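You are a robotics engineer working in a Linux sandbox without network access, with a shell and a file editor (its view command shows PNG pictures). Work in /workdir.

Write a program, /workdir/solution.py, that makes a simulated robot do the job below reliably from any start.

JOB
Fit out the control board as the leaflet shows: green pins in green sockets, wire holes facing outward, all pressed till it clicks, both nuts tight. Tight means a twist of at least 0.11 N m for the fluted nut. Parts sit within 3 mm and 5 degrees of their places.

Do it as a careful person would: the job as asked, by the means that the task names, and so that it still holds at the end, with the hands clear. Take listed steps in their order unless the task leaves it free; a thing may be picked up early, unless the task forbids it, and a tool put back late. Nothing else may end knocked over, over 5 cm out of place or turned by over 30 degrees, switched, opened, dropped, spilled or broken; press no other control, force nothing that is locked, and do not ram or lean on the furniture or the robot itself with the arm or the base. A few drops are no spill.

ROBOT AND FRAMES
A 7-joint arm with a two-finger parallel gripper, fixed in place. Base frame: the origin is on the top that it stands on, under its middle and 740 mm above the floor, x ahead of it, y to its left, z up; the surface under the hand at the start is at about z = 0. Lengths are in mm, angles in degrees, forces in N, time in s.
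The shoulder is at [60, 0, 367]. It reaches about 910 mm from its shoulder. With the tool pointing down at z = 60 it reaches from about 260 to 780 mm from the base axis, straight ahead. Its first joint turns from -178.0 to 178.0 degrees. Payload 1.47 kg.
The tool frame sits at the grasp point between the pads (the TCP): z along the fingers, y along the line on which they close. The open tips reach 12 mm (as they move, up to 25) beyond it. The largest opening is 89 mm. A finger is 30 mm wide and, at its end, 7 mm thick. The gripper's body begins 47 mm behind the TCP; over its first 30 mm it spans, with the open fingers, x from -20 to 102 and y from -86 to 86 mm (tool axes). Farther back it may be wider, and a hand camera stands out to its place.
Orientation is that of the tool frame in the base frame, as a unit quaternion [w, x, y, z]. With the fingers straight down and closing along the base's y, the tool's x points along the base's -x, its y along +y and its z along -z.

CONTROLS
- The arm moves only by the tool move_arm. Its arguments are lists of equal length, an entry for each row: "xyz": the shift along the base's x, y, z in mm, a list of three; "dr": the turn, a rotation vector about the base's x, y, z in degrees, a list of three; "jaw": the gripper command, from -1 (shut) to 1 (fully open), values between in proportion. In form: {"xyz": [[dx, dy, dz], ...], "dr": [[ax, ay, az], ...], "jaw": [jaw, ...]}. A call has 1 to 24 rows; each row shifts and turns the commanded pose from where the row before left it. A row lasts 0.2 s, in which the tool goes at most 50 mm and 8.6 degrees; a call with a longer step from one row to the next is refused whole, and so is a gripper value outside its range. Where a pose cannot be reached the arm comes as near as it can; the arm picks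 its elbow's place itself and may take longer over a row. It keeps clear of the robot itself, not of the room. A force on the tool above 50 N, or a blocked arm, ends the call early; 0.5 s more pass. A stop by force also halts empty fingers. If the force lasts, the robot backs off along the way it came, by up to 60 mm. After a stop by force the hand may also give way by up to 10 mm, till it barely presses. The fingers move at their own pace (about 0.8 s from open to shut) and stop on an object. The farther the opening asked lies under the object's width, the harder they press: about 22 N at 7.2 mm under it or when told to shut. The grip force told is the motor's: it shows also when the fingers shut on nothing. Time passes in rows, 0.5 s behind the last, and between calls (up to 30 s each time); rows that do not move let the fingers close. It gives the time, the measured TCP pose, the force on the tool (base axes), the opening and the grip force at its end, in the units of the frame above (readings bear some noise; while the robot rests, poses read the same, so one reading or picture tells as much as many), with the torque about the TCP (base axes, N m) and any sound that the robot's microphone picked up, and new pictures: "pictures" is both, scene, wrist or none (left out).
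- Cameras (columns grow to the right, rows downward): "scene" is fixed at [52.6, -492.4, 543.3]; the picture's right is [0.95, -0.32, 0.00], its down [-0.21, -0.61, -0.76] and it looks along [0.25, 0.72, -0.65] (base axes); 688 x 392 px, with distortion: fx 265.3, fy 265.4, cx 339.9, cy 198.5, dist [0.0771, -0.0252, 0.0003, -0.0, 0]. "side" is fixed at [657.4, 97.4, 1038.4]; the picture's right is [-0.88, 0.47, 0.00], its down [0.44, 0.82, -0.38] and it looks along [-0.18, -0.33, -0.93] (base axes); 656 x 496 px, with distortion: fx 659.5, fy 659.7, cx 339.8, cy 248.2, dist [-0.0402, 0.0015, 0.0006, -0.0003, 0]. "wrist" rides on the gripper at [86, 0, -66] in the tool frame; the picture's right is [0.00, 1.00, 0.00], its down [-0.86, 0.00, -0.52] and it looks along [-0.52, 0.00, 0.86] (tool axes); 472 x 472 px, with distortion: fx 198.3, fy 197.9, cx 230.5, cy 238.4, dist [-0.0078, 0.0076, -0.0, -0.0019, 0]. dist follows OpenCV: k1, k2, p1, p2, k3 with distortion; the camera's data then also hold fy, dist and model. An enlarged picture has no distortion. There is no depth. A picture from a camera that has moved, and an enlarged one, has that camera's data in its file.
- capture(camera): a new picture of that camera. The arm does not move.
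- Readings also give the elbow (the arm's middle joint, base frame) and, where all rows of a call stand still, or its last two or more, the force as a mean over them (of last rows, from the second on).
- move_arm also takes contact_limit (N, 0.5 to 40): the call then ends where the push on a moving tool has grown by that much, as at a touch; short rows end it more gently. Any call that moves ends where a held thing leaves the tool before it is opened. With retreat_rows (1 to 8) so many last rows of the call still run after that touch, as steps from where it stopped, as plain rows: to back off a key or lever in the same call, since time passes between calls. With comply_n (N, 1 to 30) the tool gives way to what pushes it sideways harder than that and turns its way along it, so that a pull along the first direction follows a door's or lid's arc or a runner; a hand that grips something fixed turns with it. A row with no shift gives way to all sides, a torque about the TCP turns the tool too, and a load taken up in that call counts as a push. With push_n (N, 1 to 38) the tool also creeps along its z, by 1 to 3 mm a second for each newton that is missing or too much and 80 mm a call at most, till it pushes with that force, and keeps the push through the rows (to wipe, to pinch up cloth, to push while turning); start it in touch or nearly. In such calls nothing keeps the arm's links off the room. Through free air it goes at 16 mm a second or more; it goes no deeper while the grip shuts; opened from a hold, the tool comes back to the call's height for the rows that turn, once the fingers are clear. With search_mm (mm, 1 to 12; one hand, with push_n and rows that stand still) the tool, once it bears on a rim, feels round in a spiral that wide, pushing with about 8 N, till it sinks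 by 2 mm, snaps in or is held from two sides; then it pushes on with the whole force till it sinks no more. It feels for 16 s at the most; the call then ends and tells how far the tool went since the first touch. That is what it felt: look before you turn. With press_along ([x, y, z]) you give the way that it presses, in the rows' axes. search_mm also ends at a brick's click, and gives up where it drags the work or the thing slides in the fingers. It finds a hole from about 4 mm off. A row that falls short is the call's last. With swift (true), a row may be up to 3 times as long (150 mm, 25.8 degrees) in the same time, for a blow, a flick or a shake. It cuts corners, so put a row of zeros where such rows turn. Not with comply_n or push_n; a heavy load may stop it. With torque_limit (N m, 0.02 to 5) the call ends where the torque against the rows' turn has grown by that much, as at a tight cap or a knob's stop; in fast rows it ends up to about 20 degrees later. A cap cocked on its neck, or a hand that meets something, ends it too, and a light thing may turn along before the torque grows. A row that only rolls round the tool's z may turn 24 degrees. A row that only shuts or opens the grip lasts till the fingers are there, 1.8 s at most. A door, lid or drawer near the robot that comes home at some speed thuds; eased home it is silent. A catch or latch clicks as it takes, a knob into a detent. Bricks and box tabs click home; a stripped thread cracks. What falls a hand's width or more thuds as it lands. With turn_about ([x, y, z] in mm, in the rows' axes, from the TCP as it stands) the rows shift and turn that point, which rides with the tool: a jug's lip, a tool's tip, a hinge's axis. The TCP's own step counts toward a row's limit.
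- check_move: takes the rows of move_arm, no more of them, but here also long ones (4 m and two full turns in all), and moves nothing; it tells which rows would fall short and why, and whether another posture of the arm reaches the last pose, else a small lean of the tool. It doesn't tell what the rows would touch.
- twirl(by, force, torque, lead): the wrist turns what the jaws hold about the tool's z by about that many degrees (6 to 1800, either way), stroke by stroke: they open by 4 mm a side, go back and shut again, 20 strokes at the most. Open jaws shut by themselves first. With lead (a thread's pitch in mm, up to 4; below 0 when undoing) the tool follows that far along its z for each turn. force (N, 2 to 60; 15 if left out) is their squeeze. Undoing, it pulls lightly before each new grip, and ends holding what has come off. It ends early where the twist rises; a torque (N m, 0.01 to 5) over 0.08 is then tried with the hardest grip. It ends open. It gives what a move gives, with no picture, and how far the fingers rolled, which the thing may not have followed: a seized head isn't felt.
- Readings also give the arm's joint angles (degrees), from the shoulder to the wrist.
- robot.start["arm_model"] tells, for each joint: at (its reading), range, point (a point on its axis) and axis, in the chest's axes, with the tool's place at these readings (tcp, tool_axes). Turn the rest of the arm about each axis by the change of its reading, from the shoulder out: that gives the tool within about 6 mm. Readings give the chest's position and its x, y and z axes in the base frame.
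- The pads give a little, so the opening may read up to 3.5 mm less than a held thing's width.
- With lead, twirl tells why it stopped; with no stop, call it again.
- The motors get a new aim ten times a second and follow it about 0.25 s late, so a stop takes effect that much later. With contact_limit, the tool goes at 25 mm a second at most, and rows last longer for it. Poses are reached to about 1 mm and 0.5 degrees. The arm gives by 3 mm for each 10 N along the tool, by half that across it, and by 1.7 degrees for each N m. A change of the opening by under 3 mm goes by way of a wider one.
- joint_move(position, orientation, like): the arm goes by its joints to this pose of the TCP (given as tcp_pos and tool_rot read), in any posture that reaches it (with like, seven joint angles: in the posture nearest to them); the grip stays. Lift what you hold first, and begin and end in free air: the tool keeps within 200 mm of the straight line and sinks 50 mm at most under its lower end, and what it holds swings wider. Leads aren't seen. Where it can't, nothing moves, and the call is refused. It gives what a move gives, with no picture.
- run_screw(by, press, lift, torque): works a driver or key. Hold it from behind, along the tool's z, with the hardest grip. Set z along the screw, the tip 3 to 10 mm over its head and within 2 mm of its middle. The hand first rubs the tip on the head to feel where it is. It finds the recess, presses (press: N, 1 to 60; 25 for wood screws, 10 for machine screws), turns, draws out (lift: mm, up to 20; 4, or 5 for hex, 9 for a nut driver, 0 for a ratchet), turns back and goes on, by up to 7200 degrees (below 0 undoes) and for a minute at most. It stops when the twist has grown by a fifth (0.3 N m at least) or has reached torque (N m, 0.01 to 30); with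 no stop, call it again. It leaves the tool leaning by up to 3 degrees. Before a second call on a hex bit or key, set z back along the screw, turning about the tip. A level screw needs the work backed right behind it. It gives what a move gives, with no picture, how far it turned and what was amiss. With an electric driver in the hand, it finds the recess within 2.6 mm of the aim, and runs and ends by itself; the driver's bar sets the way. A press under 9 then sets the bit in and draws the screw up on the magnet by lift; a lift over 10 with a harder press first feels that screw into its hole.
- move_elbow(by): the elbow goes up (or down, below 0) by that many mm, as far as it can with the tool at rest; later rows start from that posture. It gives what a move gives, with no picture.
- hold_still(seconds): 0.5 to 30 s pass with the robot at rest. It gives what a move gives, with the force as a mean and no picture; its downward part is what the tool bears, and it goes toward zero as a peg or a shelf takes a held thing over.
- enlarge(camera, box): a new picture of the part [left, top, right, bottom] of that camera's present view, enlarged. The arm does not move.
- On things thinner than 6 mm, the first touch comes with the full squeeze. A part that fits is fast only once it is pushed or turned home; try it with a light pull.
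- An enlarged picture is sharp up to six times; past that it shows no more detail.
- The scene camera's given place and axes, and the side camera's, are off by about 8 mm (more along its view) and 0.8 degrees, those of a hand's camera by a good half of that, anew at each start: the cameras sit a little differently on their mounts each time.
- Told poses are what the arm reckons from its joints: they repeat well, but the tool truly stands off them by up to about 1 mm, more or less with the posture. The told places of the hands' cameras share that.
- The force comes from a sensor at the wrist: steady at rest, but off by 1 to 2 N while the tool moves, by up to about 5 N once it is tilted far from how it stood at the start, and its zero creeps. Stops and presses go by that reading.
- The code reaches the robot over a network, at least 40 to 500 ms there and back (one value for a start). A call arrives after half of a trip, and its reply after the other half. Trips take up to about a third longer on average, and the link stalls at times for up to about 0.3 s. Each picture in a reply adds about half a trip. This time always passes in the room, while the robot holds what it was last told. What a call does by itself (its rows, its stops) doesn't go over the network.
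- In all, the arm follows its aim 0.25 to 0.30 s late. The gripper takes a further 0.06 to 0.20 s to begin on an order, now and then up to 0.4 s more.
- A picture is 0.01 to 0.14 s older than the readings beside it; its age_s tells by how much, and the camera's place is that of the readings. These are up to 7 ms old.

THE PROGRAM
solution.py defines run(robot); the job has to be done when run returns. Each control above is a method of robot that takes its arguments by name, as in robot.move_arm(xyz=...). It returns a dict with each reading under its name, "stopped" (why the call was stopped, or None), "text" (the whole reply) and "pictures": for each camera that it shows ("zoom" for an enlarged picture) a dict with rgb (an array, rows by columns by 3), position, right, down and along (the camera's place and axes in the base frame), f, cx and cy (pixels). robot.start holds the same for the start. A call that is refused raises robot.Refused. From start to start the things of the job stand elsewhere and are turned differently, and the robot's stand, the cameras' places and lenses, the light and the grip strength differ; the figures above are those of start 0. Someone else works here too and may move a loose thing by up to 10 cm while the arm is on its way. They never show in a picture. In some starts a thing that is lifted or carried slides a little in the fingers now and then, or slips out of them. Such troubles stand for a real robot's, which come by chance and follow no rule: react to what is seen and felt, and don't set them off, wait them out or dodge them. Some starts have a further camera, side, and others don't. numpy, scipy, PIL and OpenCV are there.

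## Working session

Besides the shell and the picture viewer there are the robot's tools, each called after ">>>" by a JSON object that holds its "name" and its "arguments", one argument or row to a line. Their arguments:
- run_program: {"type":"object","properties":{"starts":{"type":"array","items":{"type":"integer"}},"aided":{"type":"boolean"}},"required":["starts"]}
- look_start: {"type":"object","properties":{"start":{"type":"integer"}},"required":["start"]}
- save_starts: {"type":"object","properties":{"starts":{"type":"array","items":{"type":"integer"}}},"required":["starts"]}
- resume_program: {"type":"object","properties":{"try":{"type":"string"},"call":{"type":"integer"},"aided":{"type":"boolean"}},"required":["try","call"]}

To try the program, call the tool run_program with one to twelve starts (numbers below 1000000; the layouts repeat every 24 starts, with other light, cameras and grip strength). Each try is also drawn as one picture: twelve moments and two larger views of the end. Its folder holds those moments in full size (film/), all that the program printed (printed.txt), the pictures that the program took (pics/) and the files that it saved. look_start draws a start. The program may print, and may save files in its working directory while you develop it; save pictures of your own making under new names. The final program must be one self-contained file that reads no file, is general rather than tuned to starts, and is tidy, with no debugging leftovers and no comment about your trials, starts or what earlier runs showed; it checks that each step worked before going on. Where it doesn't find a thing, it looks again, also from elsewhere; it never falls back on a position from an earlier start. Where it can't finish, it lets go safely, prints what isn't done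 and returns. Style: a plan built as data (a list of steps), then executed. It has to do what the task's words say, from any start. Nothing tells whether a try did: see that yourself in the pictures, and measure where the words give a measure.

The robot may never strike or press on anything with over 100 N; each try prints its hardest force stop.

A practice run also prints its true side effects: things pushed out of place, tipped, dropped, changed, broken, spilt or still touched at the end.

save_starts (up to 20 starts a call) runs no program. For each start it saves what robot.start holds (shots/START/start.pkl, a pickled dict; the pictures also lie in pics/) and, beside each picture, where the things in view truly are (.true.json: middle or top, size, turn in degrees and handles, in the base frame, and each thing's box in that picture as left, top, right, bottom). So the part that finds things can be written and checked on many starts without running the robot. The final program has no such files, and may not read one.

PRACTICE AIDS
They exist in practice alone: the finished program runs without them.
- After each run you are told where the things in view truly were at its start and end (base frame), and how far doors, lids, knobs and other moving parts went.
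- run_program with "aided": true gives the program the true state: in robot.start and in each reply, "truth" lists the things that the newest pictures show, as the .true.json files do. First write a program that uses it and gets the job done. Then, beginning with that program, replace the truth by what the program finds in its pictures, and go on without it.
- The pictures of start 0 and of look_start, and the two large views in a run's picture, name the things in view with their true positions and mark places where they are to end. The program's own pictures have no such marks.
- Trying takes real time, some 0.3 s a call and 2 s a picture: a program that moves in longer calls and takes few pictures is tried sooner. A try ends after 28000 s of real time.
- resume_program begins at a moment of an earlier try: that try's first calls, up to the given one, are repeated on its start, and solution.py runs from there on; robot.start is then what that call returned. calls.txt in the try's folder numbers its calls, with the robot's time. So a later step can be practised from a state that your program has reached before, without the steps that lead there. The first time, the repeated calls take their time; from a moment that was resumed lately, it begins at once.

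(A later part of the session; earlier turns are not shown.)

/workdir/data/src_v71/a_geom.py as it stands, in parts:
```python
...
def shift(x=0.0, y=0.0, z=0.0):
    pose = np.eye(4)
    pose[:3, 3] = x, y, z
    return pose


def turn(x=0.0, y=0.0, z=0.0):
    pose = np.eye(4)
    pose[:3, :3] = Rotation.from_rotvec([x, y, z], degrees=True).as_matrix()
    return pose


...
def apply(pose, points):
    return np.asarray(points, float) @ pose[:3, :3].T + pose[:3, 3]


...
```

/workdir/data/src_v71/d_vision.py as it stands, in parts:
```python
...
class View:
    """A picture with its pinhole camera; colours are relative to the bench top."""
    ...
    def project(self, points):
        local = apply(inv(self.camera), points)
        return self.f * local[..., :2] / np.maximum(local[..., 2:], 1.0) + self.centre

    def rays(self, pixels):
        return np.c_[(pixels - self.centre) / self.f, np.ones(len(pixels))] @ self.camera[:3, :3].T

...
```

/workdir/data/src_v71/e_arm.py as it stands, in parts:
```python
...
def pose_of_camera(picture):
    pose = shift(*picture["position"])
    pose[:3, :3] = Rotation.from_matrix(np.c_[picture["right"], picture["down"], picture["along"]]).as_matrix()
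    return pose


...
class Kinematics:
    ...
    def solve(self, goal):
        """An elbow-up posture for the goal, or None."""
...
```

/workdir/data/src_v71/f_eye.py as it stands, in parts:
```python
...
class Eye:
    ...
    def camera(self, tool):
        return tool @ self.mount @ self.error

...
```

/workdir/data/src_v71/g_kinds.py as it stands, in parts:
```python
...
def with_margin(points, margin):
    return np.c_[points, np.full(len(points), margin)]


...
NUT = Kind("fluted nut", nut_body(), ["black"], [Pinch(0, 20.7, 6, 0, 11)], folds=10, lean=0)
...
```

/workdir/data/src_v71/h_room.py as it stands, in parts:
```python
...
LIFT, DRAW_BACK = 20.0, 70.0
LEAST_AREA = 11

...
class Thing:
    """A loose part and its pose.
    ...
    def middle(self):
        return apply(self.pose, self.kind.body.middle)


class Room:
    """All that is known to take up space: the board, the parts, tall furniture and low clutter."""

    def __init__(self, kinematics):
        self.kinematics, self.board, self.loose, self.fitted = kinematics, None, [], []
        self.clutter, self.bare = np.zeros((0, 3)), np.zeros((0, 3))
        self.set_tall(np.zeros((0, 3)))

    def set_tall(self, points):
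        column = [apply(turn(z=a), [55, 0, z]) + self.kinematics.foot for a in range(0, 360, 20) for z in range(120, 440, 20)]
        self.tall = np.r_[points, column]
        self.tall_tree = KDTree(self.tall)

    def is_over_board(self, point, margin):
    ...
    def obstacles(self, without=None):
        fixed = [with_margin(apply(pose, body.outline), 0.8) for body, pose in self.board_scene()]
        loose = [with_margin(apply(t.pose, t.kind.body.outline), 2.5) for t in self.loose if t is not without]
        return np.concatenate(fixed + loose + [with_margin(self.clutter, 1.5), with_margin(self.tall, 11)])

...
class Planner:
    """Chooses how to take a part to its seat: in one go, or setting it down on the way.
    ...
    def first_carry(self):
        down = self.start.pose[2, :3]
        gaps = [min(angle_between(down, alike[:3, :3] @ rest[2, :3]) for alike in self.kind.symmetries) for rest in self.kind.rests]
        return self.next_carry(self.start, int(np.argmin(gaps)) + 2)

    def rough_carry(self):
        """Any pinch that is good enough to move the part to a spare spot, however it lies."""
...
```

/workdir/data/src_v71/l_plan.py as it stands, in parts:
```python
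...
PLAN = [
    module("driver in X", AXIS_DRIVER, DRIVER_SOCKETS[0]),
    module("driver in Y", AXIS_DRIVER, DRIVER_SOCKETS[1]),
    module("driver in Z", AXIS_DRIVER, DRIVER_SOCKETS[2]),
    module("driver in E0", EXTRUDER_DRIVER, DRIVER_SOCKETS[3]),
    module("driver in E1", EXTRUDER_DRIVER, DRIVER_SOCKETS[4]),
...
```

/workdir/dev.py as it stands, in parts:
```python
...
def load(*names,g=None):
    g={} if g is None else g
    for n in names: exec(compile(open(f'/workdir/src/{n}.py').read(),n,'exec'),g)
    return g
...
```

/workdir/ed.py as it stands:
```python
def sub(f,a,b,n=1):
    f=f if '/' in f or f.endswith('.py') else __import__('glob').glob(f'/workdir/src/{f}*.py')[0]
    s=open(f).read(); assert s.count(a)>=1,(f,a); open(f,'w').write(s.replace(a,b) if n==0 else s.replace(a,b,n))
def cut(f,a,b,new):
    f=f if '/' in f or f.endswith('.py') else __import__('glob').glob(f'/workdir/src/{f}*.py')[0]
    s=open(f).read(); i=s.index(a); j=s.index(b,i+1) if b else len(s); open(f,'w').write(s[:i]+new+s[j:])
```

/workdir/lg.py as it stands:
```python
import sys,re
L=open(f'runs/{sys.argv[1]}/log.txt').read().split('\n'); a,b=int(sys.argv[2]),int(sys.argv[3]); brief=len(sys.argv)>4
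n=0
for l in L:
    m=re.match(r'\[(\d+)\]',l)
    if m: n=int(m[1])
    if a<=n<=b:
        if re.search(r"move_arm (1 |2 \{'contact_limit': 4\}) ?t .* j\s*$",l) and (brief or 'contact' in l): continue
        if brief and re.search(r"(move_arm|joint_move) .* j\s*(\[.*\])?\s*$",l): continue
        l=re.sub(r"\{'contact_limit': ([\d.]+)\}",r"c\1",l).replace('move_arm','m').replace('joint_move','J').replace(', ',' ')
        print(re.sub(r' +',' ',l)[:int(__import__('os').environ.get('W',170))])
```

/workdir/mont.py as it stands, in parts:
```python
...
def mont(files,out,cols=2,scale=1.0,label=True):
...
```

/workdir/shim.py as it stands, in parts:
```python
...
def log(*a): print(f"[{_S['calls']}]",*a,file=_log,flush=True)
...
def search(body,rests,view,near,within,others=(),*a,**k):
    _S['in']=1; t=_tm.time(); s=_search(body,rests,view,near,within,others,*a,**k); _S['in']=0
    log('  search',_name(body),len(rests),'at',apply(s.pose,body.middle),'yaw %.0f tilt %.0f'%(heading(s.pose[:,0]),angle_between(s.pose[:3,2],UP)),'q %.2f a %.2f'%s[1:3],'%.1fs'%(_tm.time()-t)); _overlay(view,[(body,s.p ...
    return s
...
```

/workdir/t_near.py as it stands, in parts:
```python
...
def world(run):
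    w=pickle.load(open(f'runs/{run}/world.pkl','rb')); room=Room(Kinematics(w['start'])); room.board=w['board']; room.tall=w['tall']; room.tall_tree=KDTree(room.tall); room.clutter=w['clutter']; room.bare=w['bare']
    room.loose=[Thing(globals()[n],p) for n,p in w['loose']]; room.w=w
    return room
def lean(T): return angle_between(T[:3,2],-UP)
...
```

View /workdir/tmp/m1.png

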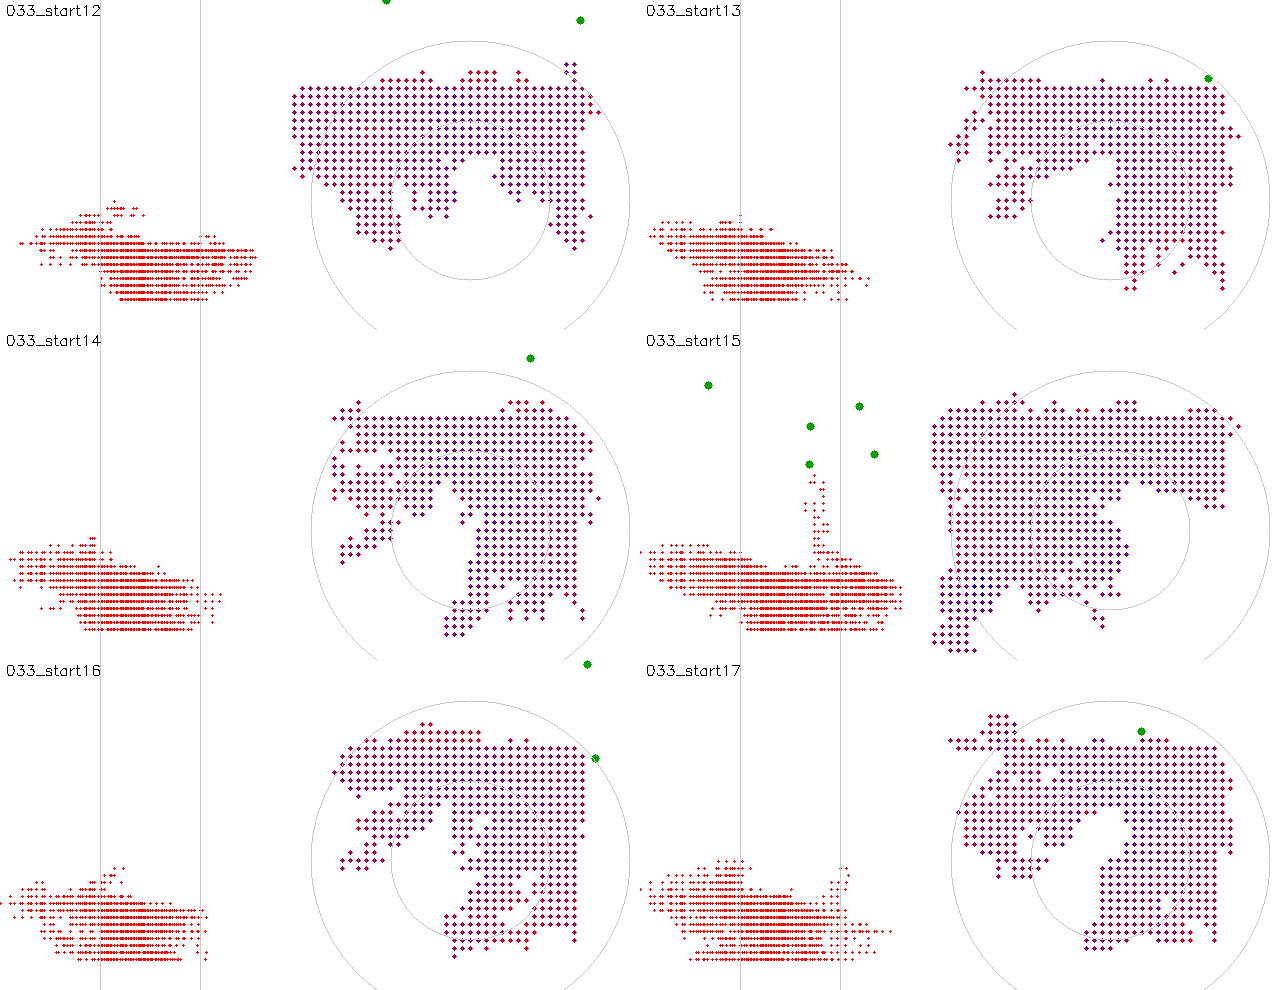

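View /workdir/tmp/m2.jpg

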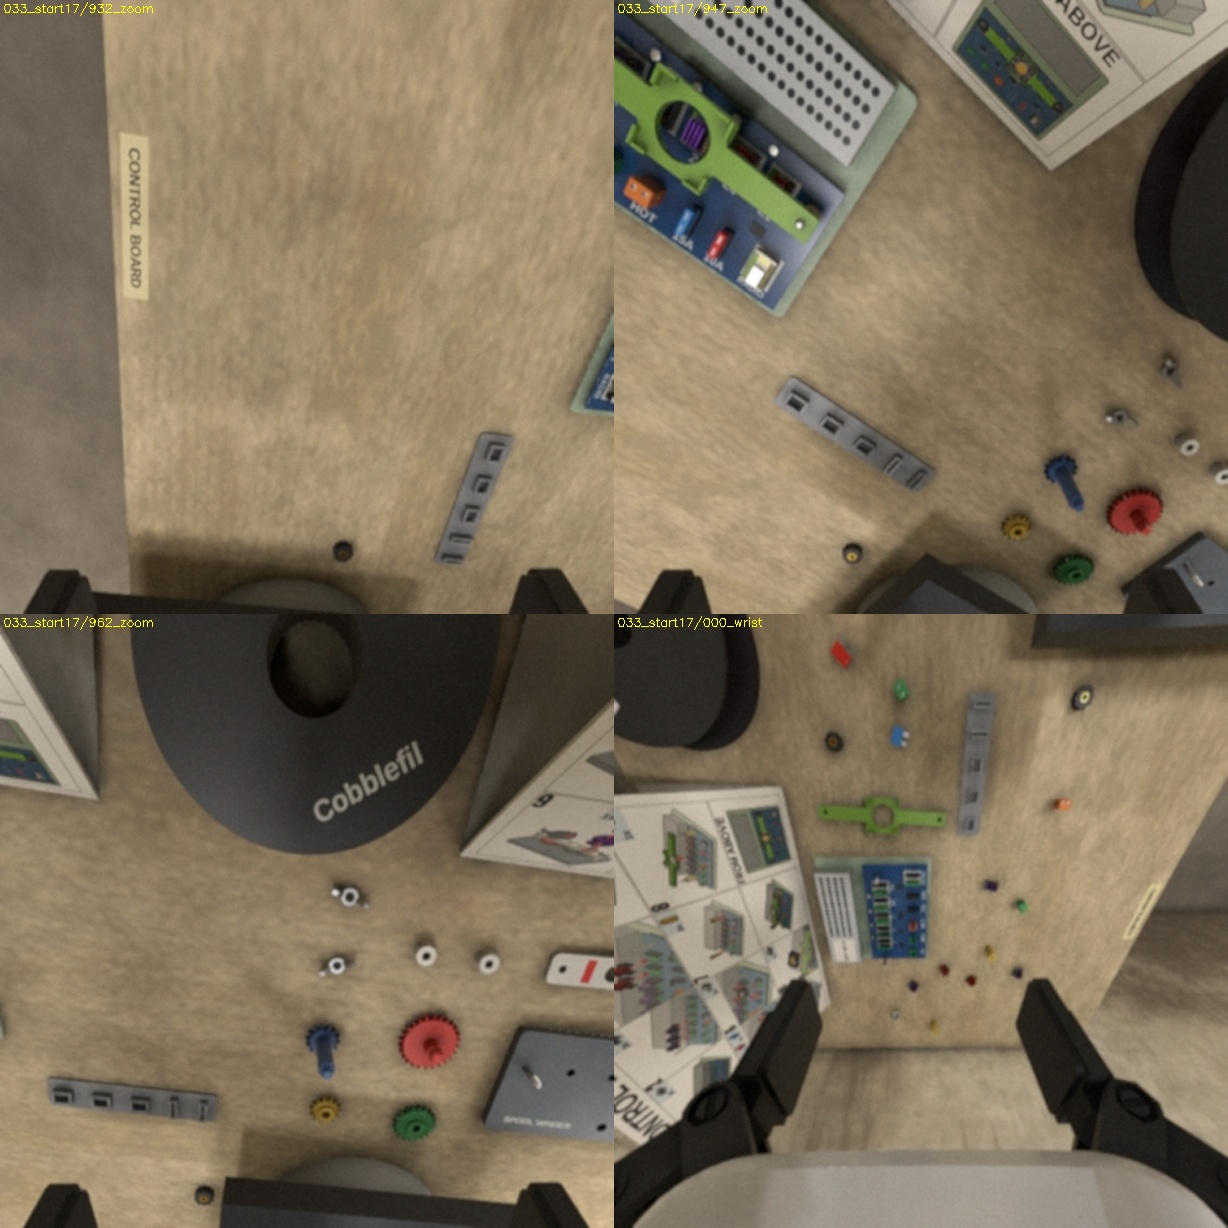

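```bash
cd /workdir && cat > tmp/e.py <<'E'
import sys; sys.path.insert(0,'/workdir')
from ed import *
sub('h_room','LEAST_AREA = 11','LEAST_AREA, BERTHS = 11, (11, 3, -4)')
sub('h_room','''    """All that is known to take up space: the board, the parts, tall furniture and low clutter."""
''','''    """All that is known to take up space: the board, the parts, tall furniture and low clutter.

    berth: the margin kept from tall things; they are mapped wider than they are.
    """
''')
sub('h_room',"self.clutter, self.bare = np.zeros((0, 3)), np.zeros((0, 3))","self.clutter, self.bare, self.berth = np.zeros((0, 3)), np.zeros((0, 3)), BERTHS[0]")
sub('h_room',"with_margin(self.tall, 11)","with_margin(self.tall, self.berth)")
E
python3 tmp/e.py; cat > t_near2.py <<'E'
from t_near import *
from multiprocessing import Pool
def plan(room,thing,seat):
    for room.berth in BERTHS:
        for share in (1,.6):
            c=Planner(room,thing,seat,share*thing.kind.firm,()).first_carry()
            if c: return '%d:l%.0f'%(room.berth,lean(thing.pose@c.tool))
    for room.berth in BERTHS:
        c=Planner(room,thing,seat,0,()).rough_carry()
        if c: return 'R%d'%room.berth
    return 'NONE'
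def one(a):
    run,k,bearing,r,yaw=a; room=world(run); st=PLAN[k]; room.fitted=PLAN[:k]
    p=apply(turn(z=bearing),[r,0,0]); thing=Thing(st.kind,shift(*p)@turn(z=yaw)@st.kind.rests[0]); room.loose=[thing]
    if norm(room.clutter[:,:2]-p[:2],axis=1).min()<st.kind.body.radius+8: return None
    t=time.time(); return f'{run[4:]} {st.kind.name[:9]} {p[:2].round()} {plan(room,thing,st.seat)} {time.time()-t:.0f}s'
if __name__=='__main__':
    room=world('033_start17'); nut=min([t for t in room.loose if t.kind is NUT],key=lambda t:norm(t.middle())); print(plan(room,nut,PLAN[15].seat))
    rng=np.random.default_rng(0); L=[]
    for run,bs in (('033_start17',(-30,0)),('033_start12',(-30,30)),('033_start15',(10,50)),('033_start16',(-60,-5))):
        for k in (0,5,8,10,14,16):
            for n in range(2):
                b=rng.uniform(*bs); L.append((run,k,b,(160+rng.uniform(0,25))/max(abs(np.cos(np.radians(b))),abs(np.sin(np.radians(b)))),rng.uniform(0,360)))
    for r in Pool(2).map(one,L,1):
        if r: print(r)
E
time OMP_NUM_THREADS=1 OPENBLAS_NUM_THREADS=1 python3 t_near2.py
```

```text
-4:l60
start17 axis driv [167. -32.] 11:l45 0s
start17 axis driv [ 180. -102.] 11:l30 0s
start17 green ter [178. -37.] 11:l45 0s
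start17 green ter [180.  -6.] 11:l45 0s
start17 blue fuse [161. -12.] R-4 22s
start17 blue fuse [182. -84.] 3:l50 1s
start17 radio mod [171. -66.] 11:l45 0s
start17 radio mod [177. -87.] 11:l30 0s
start17 fluted nu [170. -35.] 11:l45 0s
start17 fluted nu [177.  -2.] 11:l45 0s
start17 fan [170. -28.] 3:l45 1s
start17 fan [173. -25.] 11:l45 0s
start12 axis driv [182.  -3.] 11:l30 1s
start12 axis driv [174. -26.] 3:l45 1s
start12 green ter [168.  17.] 3:l45 1s
start12 green ter [166.  72.] 3:l30 0s
start12 blue fuse [181. -84.] -4:l60 2s
start12 blue fuse [182. -51.] 3:l50 1s
start12 radio mod [164. -28.] R3 11s
start12 radio mod [166.  53.] R3 11s
start12 fluted nu [165. -17.] R-4 31s
start12 fluted nu [167.  14.] -4:l45 2s
start12 fan [176. -77.] 11:l45 0s
start15 axis driv [176.  89.] 11:l30 0s
start15 green ter [155. 172.] 3:l30 0s
start15 blue fuse [178.  89.] R11 6s
start15 blue fuse [150. 163.] NONE 27s
start15 fluted nu [184.  53.] 11:l45 0s
start16 green ter [173. -57.] 11:l30 0s
start16 blue fuse [ 171. -149.] 11:l50 0s
start16 blue fuse [166. -93.] 3:l60 1s
start16 radio mod [166. -33.] 3:l45 0s
start16 fluted nu [174. -48.] 11:l45 0s
start16 fluted nu [ 180. -137.] 11:l30 0s
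start16 fan [169. -22.] -4:l45 1s
start16 fan [181. -94.] 11:l30 0s
real	1m9.489s
user	2m6.494s
sys	0m0.696s
```

```bash
cd /workdir && grep -n "TROUBLE" runs/033_start13/log.txt | cut -c1-140; n=$(grep "attempt TROUBLE the fuse" runs/033_start13/log.txt | head -1 | sed 's/^\[\([0-9]*\)\].*/\1/'); W=190 python3 lg.py 033_start13 $((n-85)) $((n+75)) b | grep -v "sight BOARD" | head -120
```

```text
645:[538] !! attempt TROUBLE the fuse found no way in
1109:[878] !! attempt TROUBLE the arm did not get there: the held thing left the tool; the commanded pose is now the measured one
1313:[1012] !! attempt TROUBLE the arm did not get there: the held thing left the tool; the commanded pose is now the measured one
[458] slide [ 0.22 0. -0.21] pitch 0.0 gain 0.000 n 167 0.0s
[458] -- check_hold 1s
[461] m 14 c2.5 t 741.3 [454.3 -249.3 65.1] F [-0.4 1.2 1.0] w 18.8 20.1 j stopped in row 11: TOUCH 
[465] sight BLUE_FUSE d [ 0.05 -0.37 0. ] [-0. -0. -0.1] q 0.93 a 0.82
[465] search BLUE_FUSE 1 at [ 471.29 -250.61 42.73] yaw 174 tilt 90 q 0.93 a 0.81 0.2s
[465] sight BLUE_FUSE d [-0.28 0.03 0.58] [-0.03 -0.56 -0. ] q 0.94 a 0.80
[465] -- look_again 1s
[465] -- set_down 20s
[465] -- choose fuse in 15A: at [ 471.34 -250.61 42.63] lean 60/30 w 18.8 cost 3.9 0s
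[470] sight BLUE_FUSE d [-0.04 -0.07 0. ] [-0. -0. -0.01] q 0.94 a 0.82
[470] search BLUE_FUSE 1 at [ 471.14 -250.59 42.65] yaw 150 tilt 90 q 0.94 a 0.81 0.2s
[470] sight BLUE_FUSE d [-0.04 0. 0.07] [-0.25 -0.37 -0.02] q 0.94 a 0.80
[470] -- look_again 1s
[472] sight BLUE_FUSE d [0.31 0.11 0. ] [-0. -0. 0.01] q 0.93 a 0.79
[472] -- look_again 1s
[477] sight BLUE_FUSE d [ 0.16 0.25 -0. ] [-0. 0. 0.07] q 0.73 a 0.69
[477] -- close_on vs plan [ 0.59 -0.24 -0.18 0.06 0.05 -0.04] marks 43 z 42.6 6s
[482] J REFUSED it found no way there; nothing moved
[487] slide [0. 0. 0.] pitch 0.0 gain 0.000 n 43 0.0s
[487] -- check_hold 1s
[490] slide [-1.41 0. 1.84] pitch 0.0 gain 0.085 n 43 0.0s
[490] -- check_hold 1s
[494] -- line_up home 49.9 12s
[495] m 19 c4 t 795.5 [428.2 -247.3 55.9] F [-0.9 1.1 0.1] w 18.8 27.8 j stopped in row 7: TOUCH 
[497] slide [ 0.21 0. -0.21] pitch 0.0 gain 0.004 n 38 0.0s
[497] -- check_hold 1s
[499] slide [ 0.21 0. -0.21] pitch 0.0 gain 0.003 n 38 0.0s
[499] -- check_hold 1s
[501] slide [-0.28 0. 0.71] pitch 0.0 gain 0.094 n 43 0.0s
[501] -- check_hold 1s
[504] slide [-0.21 0. 0.64] pitch 0.0 gain 0.116 n 43 0.0s
[504] -- check_hold 1s
[506] -- line_up home 50.3 7s
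[507] m 20 c4 t 809.4 [427.0 -247.1 56.5] F [0.5 0.9 -0.2] w 18.8 28.1 j stopped in row 8: TOUCH 
[509] slide [ 0.16 0. -0.27] pitch 0.0 gain 0.095 n 38 0.0s
[509] -- check_hold 1s
[511] slide [-0.06 0. -0.06] pitch 0.0 gain 0.088 n 38 0.0s
[511] -- check_hold 1s
[513] slide [-1.62 0. 2.05] pitch 0.0 gain 0.105 n 43 0.0s
[513] -- check_hold SLID [-1.62 0. 2.05][-0. -0. -0.] 1s
[516] slide [-1.62 0. 2.05] pitch 0.0 gain 0.110 n 43 0.0s
[516] -- check_hold SLID [-1.62 0. 2.05][-0. -0. -0.] 1s
[518] -- line_up home 50.9 7s
[519] m 19 c4 t 823.4 [427.0 -246.8 55.7] F [-0.9 0.5 0.4] w 18.8 27.6 j stopped in row 9: TOUCH 
[521] slide [ 0.17 0. -0.4 ] pitch 0.0 gain 0.200 n 38 0.0s
[521] -- check_hold 1s
[523] slide [ 0.17 0. -0.4 ] pitch 0.0 gain 0.203 n 38 0.0s
[523] -- check_hold 1s
[525] slide [-1.62 0. 2.05] pitch 0.0 gain 0.039 n 43 0.0s
[525] -- check_hold 1s
[528] slide [-1.62 0. 2.05] pitch 0.0 gain 0.073 n 43 0.0s
[528] -- check_hold 1s
[532] -- line_up home 49.9 9s
[533] m 19 c4 t 839.7 [427.7 -246.9 55.9] F [-0.8 0.6 0.0] w 18.8 28.1 j stopped in row 7: TOUCH 
[535] slide [ 0.16 0. -0.27] pitch 0.0 gain 0.039 n 38 0.0s
[535] -- check_hold 1s
[537] slide [ 0.16 0. -0.27] pitch 0.0 gain 0.042 n 38 0.0s
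[537] -- check_hold 1s
[538] !! attempt TROUBLE the fuse found no way in
[542] J REFUSED it found no way there; nothing moved
[548] slide [ 0.49 0. -0.5 ] pitch 0.0 gain 0.008 n 43 0.0s
[548] -- check_hold 1s
[552] m 14 c2.5 t 873.8 [509.0 -254.2 54.0] F [-0.9 1.2 1.0] w 18.8 27.5 j stopped in row 10: TOUCH 
[556] sight BLUE_FUSE d [ 0.16 -0.43 0. ] [-0. -0. 0.43] q 0.69 a 0.83
[556] search BLUE_FUSE 1 at [ 530.96 -255.8 42.61] yaw 108 tilt 90 q 0.69 a 0.83 0.2s
[556] sight BLUE_FUSE d [-0.16 0. 0.3 ] [-0.45 0.02 -0.1 ] q 0.68 a 0.83
[556] -- look_again 1s
[556] -- set_down 22s
[560] -- recover 30s
[560] -- standing_in False 0s
[560] -- choose fuse in 15A: at [ 531.56 -256.33 42.51] lean 60/30 w 18.8 cost 4.2 0s
[565] sight BLUE_FUSE d [-0.18 0.14 0. ] [-0. -0. 0.15] q 0.69 a 0.83
[565] search BLUE_FUSE 1 at [ 530.89 -255.79 42.59] yaw 82 tilt 90 q 0.69 a 0.83 0.2s
[565] sight BLUE_FUSE d [-0.1 -0. 0.18] [-0.33 0.15 -0.11] q 0.68 a 0.83
[565] -- look_again 1s
[567] sight BLUE_FUSE d [0.05 0.29 0. ] [-0. -0. 0.05] q 0.68 a 0.83
[567] -- look_again 1s
[572] sight BLUE_FUSE d [ 0.32 0.17 -0. ] [ 0. 0. -0.11] q 0.55 a 0.67
[572] -- close_on vs plan [-0.05 -0.23 0.52 -0.09 -0.26 0.06] marks 65 z 42.6 4s
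[577] slide [0.06 0. 0.06] pitch 0.0 gain 0.023 n 65 0.0s
[577] -- check_hold 1s
[580] slide [0.06 0. 0.06] pitch 0.0 gain 0.013 n 62 0.0s
[580] -- check_hold 1s
[583] -- line_up home 50.7 9s
[584] m 20 c4 t 930.7 [451.2 -249.0 55.8] F [-0.1 0.2 -0.3] w 18.8 20.9 j stopped in row 10: TOUCH 
[586] slide [0. 0. 0.] pitch 0.0 gain 0.000 n 49 0.0s
[586] -- check_hold 1s
[589] slide [0. 0. 0.] pitch 0.0 gain 0.000 n 47 0.0s
[589] -- check_hold 1s
[599] m 22 c14 t 958.1 [443.4 -249.2 64.2] F [-2.0 0.9 2.4] w 0.0 21.8 j stopped in row 21: TOUCH 
[601] m 24 c24 t 965.3 [442.9 -248.2 61.1] F [-2.3 4.3 18.1] w 0.0 22.1 j {'heard': 'snap'} 
[606] sight BLUE_FUSE d [-0.02 -0.46 -0.49] [0.25 0.24 0.78] q 0.86 a 0.83
[606] -- gap_seen 0.5 2s
[606] -- attempt DONE fuse in 15A 60s
[606] -- standing_in False 0s
[606] -- choose fuse in 10A: at [ 368.31 -120.87 2.98] lean 0/0 w 18.8 cost 0.7 STAGE 0s
[610] sight RED_FUSE d [-0.65 0.37 -0. ] [-0. -0. -0.15] q 0.88 a 0.77
[610] search RED_FUSE 1 at [ 367.69 -120.49 2.93] yaw 159 tilt 90 q 0.88 a 0.77 0.2s
[610] sight RED_FUSE d [ 0.28 0.1 -0.58] [-0.06 -0.58 -0.08] q 0.89 a 0.77
[610] -- look_again 1s
[612] sight RED_FUSE d [ 0.24 0.06 -0. ] [-0. 0. 0.18] q 0.90 a 0.77
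[612] -- look_again 1s
```

```bash
cd /workdir && python3 - <<'E'
from t_near import *
ims=[]
for s in range(12,18):
    r='033_start%d'%s; w=pickle.load(open(f'runs/{r}/world.pkl','rb'))
    best=[]
    for f in glob.glob(f'runs/{r}/pics/*.json'):
        j=json.load(open(f))
        if 'position' not in j: continue
        cam=pose_of_camera(j); l=apply(inv(cam),np.array([110,0,60.])); f_=j.get('f',j.get('fx'))
        if l[2]>50:
            u=f_*l[:2]/l[2]+[j['cx'],j['cy']]
            if (u>60).all() and (u<400).all(): best.append((f_/l[2],f))
    best.sort(); print(r,[(round(a,2),os.path.basename(b)) for a,b in best[-6:]])
    ims+=[b[:-5]+'.png' for a,b in best[-2:]]
mont(ims,'tmp/m2.jpg',4,0.7)
E
```

```text
033_start12 [(np.float64(0.39), '093_zoom.json'), (np.float64(0.39), '097_zoom.json'), (np.float64(0.39), '082_zoom.json'), (np.float64(0.39), '079_zoom.json'), (np.float64(0.39), '086_zoom.json'), (np.float64(0.39), '090_zoom.json')]
033_start13 [(np.float64(0.38), '085_zoom.json'), (np.float64(0.38), '088_zoom.json'), (np.float64(0.39), '078_zoom.json'), (np.float64(0.39), '081_zoom.json'), (np.float64(0.39), '074_zoom.json'), (np.float64(0.39), '071_zoom.json')]
033_start14 [(np.float64(0.38), '082_zoom.json'), (np.float64(0.38), '086_zoom.json'), (np.float64(0.39), '075_zoom.json'), (np.float64(0.39), '079_zoom.json'), (np.float64(0.39), '072_zoom.json'), (np.float64(0.39), '068_zoom.json')]
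033_start15 [(np.float64(0.38), '079_zoom.json'), (np.float64(0.38), '076_zoom.json'), (np.float64(0.39), '086_zoom.json'), (np.float64(0.39), '083_zoom.json'), (np.float64(0.39), '093_zoom.json'), (np.float64(0.39), '090_zoom.json')]
033_start16 [(np.float64(0.38), '086_zoom.json'), (np.float64(0.39), '076_zoom.json'), (np.float64(0.39), '079_zoom.json'), (np.float64(0.39), '346_zoom.json'), (np.float64(0.39), '072_zoom.json'), (np.float64(0.39), '068_zoom.json')]
033_start17 [(np.float64(0.38), '092_zoom.json'), (np.float64(0.38), '096_zoom.json'), (np.float64(0.39), '085_zoom.json'), (np.float64(0.39), '089_zoom.json'), (np.float64(0.39), '078_zoom.json'), (np.float64(0.39), '081_zoom.json')]
```

View /workdir/tmp/m2.jpg

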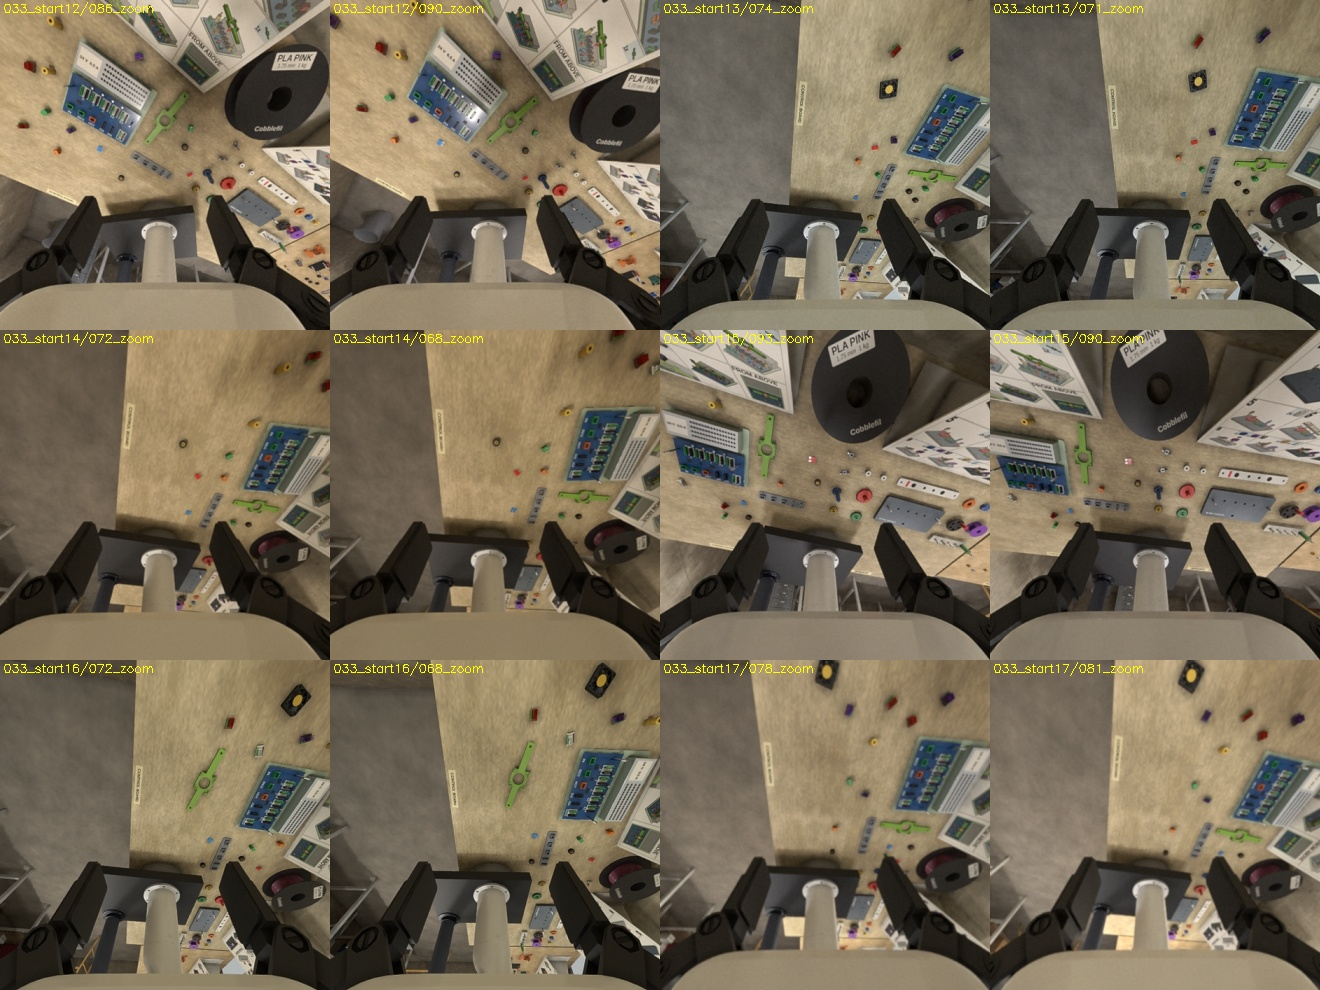

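```bash
cd /workdir && python3 - <<'E'
from t_near import *
def V(r,n):
    p=f'runs/{r}/pics/{n:03d}_zoom'; j=json.load(open(p+'.json')); j['rgb']=cv2.imread(p+'.png')[:,:,::-1]
    w=pickle.load(open(f'runs/{r}/world.pkl','rb')); return View(j,pose_of_camera(j)@w['error'],np.ones(3)),j['rgb']
A=np.zeros((3,3));b=np.zeros(3)
for n,u in ((947,(240.8,426.9)),(962,(173,433.8))):
    v,_=V('033_start17',n); d=v.rays(np.array([u]))[0]; d/=norm(d); M=np.eye(3)-np.outer(d,d); A+=M; b+=M@v.camera[:3,3]
print(np.linalg.solve(A,b))
ims=[]
box=np.array(list(product((-130,130),(-130,200),(70,100))),float)
for r,n in (('033_start17',947),('033_start17',962),('033_start12',86),('033_start13',74),('033_start15',93),('033_start16',72)):
    v,rgb=V(r,n); im=(255*(rgb[:,:,::-1]/255.)**0.5).astype(np.uint8).copy(); im=cv2.resize(im,None,fx=2,fy=2,interpolation=cv2.INTER_CUBIC)
    for i in range(8):
        for k in (1,2,4):
            if not i&k:
                for u in v.project(np.linspace(box[i],box[i|k],40)): cv2.circle(im,tuple((2*u+.5).astype(int).tolist()),1,(0,255,255),-1)
    ims.append(im[-420:,150:-150] if n<900 else im[-420:,150:-150])
cv2.imwrite('tmp/m2.jpg',np.vstack([np.hstack(ims[i:i+2]) for i in (0,2,4)]))
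E
```

```text
[ 137.69 -129.97   73.89]
```

View /workdir/tmp/m2.jpg

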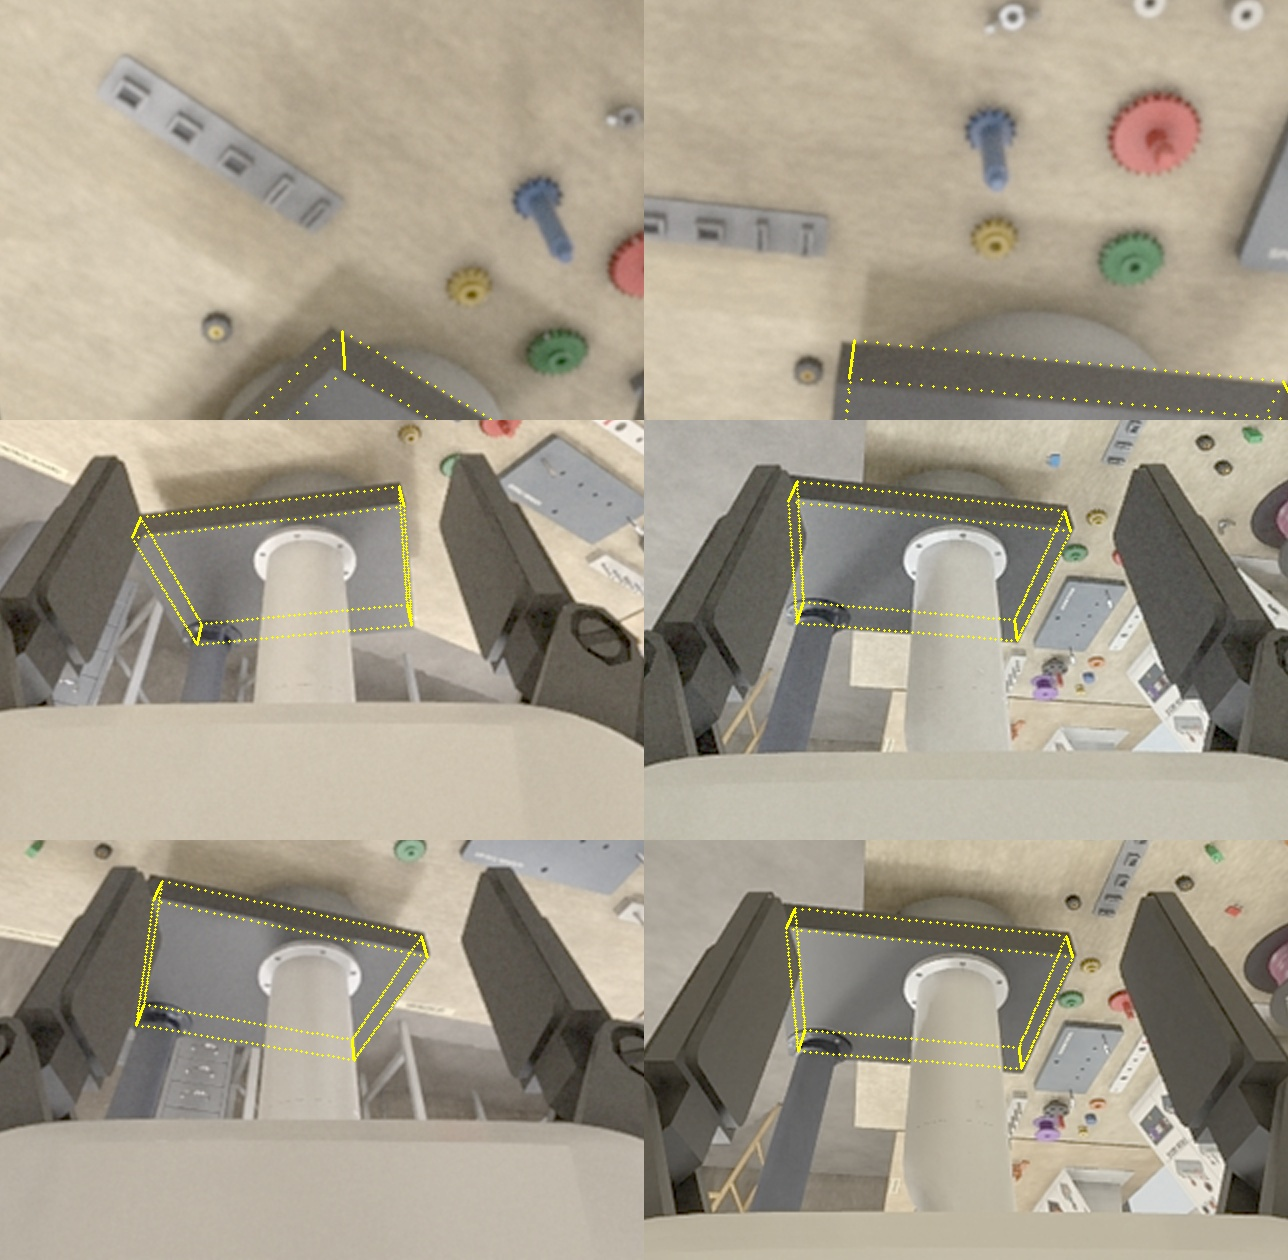

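```bash
cd /workdir && cat t_ins.py | head -30; python3 - <<'E'
import re,glob
for f in sorted(glob.glob('runs/03[03]_*/log.txt')):
    L=open(f).read().split('\n'); cur=''; home=None; out=[]
    for l in L:
        m=re.search(r'-- choose (.*?): .* lean (\S+)',l)
        if m: cur=m[1]; ln=m[2]
        m=re.search(r'line_up home ([\d.]+)',l)
        if m: home=float(m[1])
        if cur.startswith('fuse'):
            m=re.search(r"move_arm \d+ \{('contact_limit': 4|'push_n': 8.*?)\} t \S+ \[\S+ \S+ (\S+)\] F \[\S+ \S+ (\S+)\]",l)
            if m and home and ('TOUCH' in l or 'push' in l or 'snap' in l): out.append(('P' if 'push' in m[1] else ln+' ')+'%.1f'%(float(m[2])-home)+('*' if 'snap' in l else ''))
            if 'DONE fuse' in l: out.append('|'); home=None
    print(f[5:17],' '.join(out))
E
W=190 python3 lg.py 033_start13 870 935 b | grep -v "sight BOARD" | head -40;  W=190 python3 lg.py 033_start13 1005 1060 b | grep -v "sight BOARD" | head -30
```

```text
import sys,re
for run in sys.argv[1:]:
    out=[]; cur=''
    for l in open(f'runs/{run}/log.txt'):
        if '-- line_up' in l: home=float(re.search(r'home ([\d.]+)',l)[1]); cur+=' |'
        m=re.search(r"move_arm \d+ \{'(contact_limit': (?:9|10|11|12|14|20|5|4.5)|push_n': \d+, 'search)[^}]*\} t \S+ \[(\S+), (\S+), (\S+)\]",l)
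        if m and cur and 'row' in l and ('push' in m[1] or cur.endswith('|') or float(m[1].split()[-1])>5.5):
            went=re.search(r"first touch': (\[.*?\])",l)
            cur+=(' S'+(went[1].replace(' ','') if went else '') if 'push' in m[1] else ' c'+m[1].split()[-1])+('' if '14' in m[1] or '20' in m[1] else '@%.1f'%(float(m[4])-home))
        if 'heard' in l: cur+='*'+re.search(r"'heard': '(.*?)'",l)[1]
        if 'attempt TROUBLE' in l: cur+=' !!'
        if 'DONE' in l: out.append(l.split('DONE')[1].rsplit(' ',1)[0].replace('terminal block in','T').replace('driver in','D').replace('fuse in','F')+cur); cur=''
    print(run,';'.join(out))
030_start26/ 60/30 5.2 P3.4 | 60/30 5.5 P3.7 |
030_start28/ 60/30 5.8 P4.1 | 60/30 5.5 P4.4 |
030_start29/ 60/30 5.1 P3.8 | 60/30 5.3 P4.0 |
030_start32/ 60/30 5.2 P3.6 | 60/30 5.8 P3.8 |
033_start12/ 60/30 5.5 P4.5 | 60/30 5.0 P3.6 |
033_start13/ 60/30 6.0 60/30 6.2 60/30 4.8 60/30 6.0 60/30 5.1 P3.6 | 60/30 5.7 60/30 5.6 P4.2 |
033_start14/ 60/30 5.6 P3.9 | 60/30 5.7 P4.1 |
033_start15/ 60/30 5.1 P3.5 | 60/30 5.3 P3.6 |
033_start16/ 60/30 4.9 P3.4 | 60/30 5.1 P4.3 |
033_start17/ 60/30 5.3 P3.8 | 60/30 5.3 P3.6 |
[872] m 8 c2.5 t 1455.9 [176.6 -358.1 25.2] F [-0.8 0.2 -0.1] w 27.2 0.1 j stopped in row 8: TOUCH 
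[875] sight NUT d [-0.09 -0.1 0. ] [ 0. -0. -0.03] q 0.74 a 0.79
[875] -- close_on vs plan [ 0.11 -0.13 -0.97 -0. 0.02 0.03] marks 354 z 0.4 4s
[878] J t 1468.8 [391.8 -369.8 148.4] F [-0.1 0.6 -0.5] w 12.4 0.1 j [-44 21 -4 122 2 37 -30] DEV 124 the held thing left the tool {'heard': 'thud'} 
[878] !! attempt TROUBLE the arm did not get there: the held thing left the tool; the commanded pose is now the measured one
[886] askew NUT at [ 400.32 -394.93 28.45] tilt 99 q 0.00 a 0.17 8.5s 
[886] -- likenesses fluted nut [] 11s
[890] -- leads fluted nut [array([ 316. -386. 6.]) array([ 475. -477. 6.]) array([ 283. -484. 6.]) array([ 298. -205. 5.]) array([ 423. -399. 6.]) array([ 406. -323. 12.]) array([ 378. -321.
[894] search NUT 3 at [ 315.28 -384.79 6.16] yaw -13 tilt 0 q 0.82 a 0.77 0.6s
[894] -- examine True 3s
[894] -- seek fluted nut True 18s
[894] -- recover 21s
[894] -- standing_in False 0s
[894] -- choose first nut: at [ 315.28 -384.79 6.16] lean 0/0 w 20.7 cost 0.5 0s
[898] sight NUT d [-0.32 -0.48 0. ] [-0. -0. 0.27] q 0.81 a 0.81
[898] search NUT 1 at [ 314.98 -385.29 6.1 ] yaw 59 tilt 0 q 0.81 a 0.81 0.3s
[898] sight NUT d [-0.12 0.14 0.43] [-0.29 -0.38 0.05] q 0.82 a 0.81
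[898] -- look_again 1s
[900] sight NUT d [-0.39 0.38 -0. ] [-0. -0. -0.09] q 0.81 a 0.82
[900] -- look_again 1s
[904] m 9 c2.5 t 1517.0 [314.3 -385.5 25.3] F [-0.9 0.1 -0.3] w 27.6 0.1 j stopped in row 9: TOUCH 
[907] sight NUT d [-0.05 -0.15 0. ] [ 0. -0. -0.02] q 0.76 a 0.80
[907] -- close_on vs plan [ 0.22 -0.14 -0.55 -0. -0.29 0.02] marks 356 z 0.4 5s
[912] slide [0. 0. 0.] pitch 0.0 gain 0.000 n 356 0.0s
[912] -- check_hold 1s
[915] slide [0. 0. 0.] pitch 0.0 gain 0.000 n 356 0.0s
[915] -- check_hold 1s
[918] -- line_up home 80.7 8s
[919] m 11 c3 t 1545.6 [530.2 -306.9 85.6] F [-1.3 0.0 -1.0] w 20.8 27.3 j stopped in row 5: TOUCH 
[928] sight NUT d [-0.26 0.1 4.2 ] [-0.02 -0.11 3.57] q 0.82 a 0.65
[928] sight NUT d [-0.32 0.12 4.02] [-0.27 0.05 -5.87] q 0.76 a 0.65
[928] sight NUT d [-0.4 0.17 3.77] [-0.24 -0.13 -0.02] q 0.47 a 0.61
[928] sight NUT d [-0.01 -0.06 0.83] [-0. -0.06 3.62] q 0.83 a 0.65
[928] sight NUT d [-0.02 -0.08 0.83] [-0.22 0.15 -6.27] q 0.80 a 0.65
[928] sight NUT d [-0.04 -0.06 0.76] [-0.08 0.16 0.48] q 0.48 a 0.61
[928] -- gap_seen 4.8 3s
[931] twirl {'by': 1300 'force': 15 'torque': 0.15 'lead': 0.8} t 1631.2 [529.5 -306.1 80.6] F [-1.1 0.4 -1.1] w 31.6 0.1 j {'fingers rolled': 1090.0 'strokes': 7} 
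[1005] sight FAN d [-0.3 0.19 -0. ] [-0. 0. -0.06] q 0.83 a 0.87
[1005] -- look_again 1s
[1009] sight FAN d [-0.12 -0.01 -0. ] [-0.01 0.03 -0.02] q 0.64 a 0.87
[1009] -- close_on vs plan [-0.1 0.03 0.29 -0. 0.01 0.02] marks 352 z 0.4 3s
[1012] J t 1963.1 [450.0 -299.8 175.7] F [-1.4 0.4 -0.5] w 32.0 0.0 j [-36 17 -2 123 2 40 146] the held thing left the tool {'heard': 'thud'} 
[1012] !! attempt TROUBLE the arm did not get there: the held thing left the tool; the commanded pose is now the measured one
[1020] askew FAN at [ 446.38 -306.39 63.53] tilt 12 q 0.63 a 0.62 5.9s 
[1020] -- likenesses fan [array([ 446. -306. 64.])] 8s
[1024] search FAN 3 at [ 441.46 -324.47 5.55] yaw -69 tilt 180 q 0.13 a 0.79 0.3s
[1024] askew FAN at [ 445.81 -306.02 61.59] tilt 11 q 0.62 a 0.70 7.1s 
[1027] triangulated FAN moved [ 0.48 -0.4 1.82] tilt 12 
[1027] -- examine True 15s
[1027] -- seek fan True 22s
[1027] -- recover 26s
[1033] sight FAN d [-0.06 -0.3 0.03] [ 0.15 0.17 -0.12] q 0.60 a 0.70
[1033] search FAN 1 at [ 445.63 -305.11 58.55] yaw 91 tilt 0 q 0.32 a 0.69 0.3s
[1033] sight FAN d [ 0.09 -0.11 0.49] [-0.36 -0.12 0.02] q 0.60 a 0.70
[1033] -- look_again 1s
[1033] -- standing_in False 4s
[1033] -- choose fan: at [ 446.33 -306.51 63.54] lean 15/None w 40.8 cost -2.8 ROUGH 2s
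[1038] sight FAN d [ 0.16 -0.53 0.23] [-0.4 -0.58 0.06] q 0.83 a 0.87
[1038] search FAN 1 at [ 446.59 -312.35 58.57] yaw -5 tilt 0 q 0.28 a 0.82 0.3s
[1038] sight FAN d [-0. 0.13 0.17] [ 0.05 0.15 -0.07] q 0.83 a 0.87
[1038] -- look_again 1s
[1040] sight FAN d [-0.06 0.31 0.04] [-0.04 0.15 -0.07] q 0.87 a 0.88
[1040] -- look_again 1s
[1046] sight FAN d [-0.01 -0.28 -0. ] [0.04 0.01 0.09] q 0.72 a 0.84
[1046] -- close_on vs plan [-0.82 -0.01 0.79 -0.02 0.16 -0.08] marks 213 z 58.9 4s
[1053] m 24 c2.5 t 2049.2 [444.2 -126.0 29.8] F [-1.2 0.9 -0.5] w 40.0 27.4 j stopped in row 18: TOUCH 
[1056] -- lay_aside 11s
```

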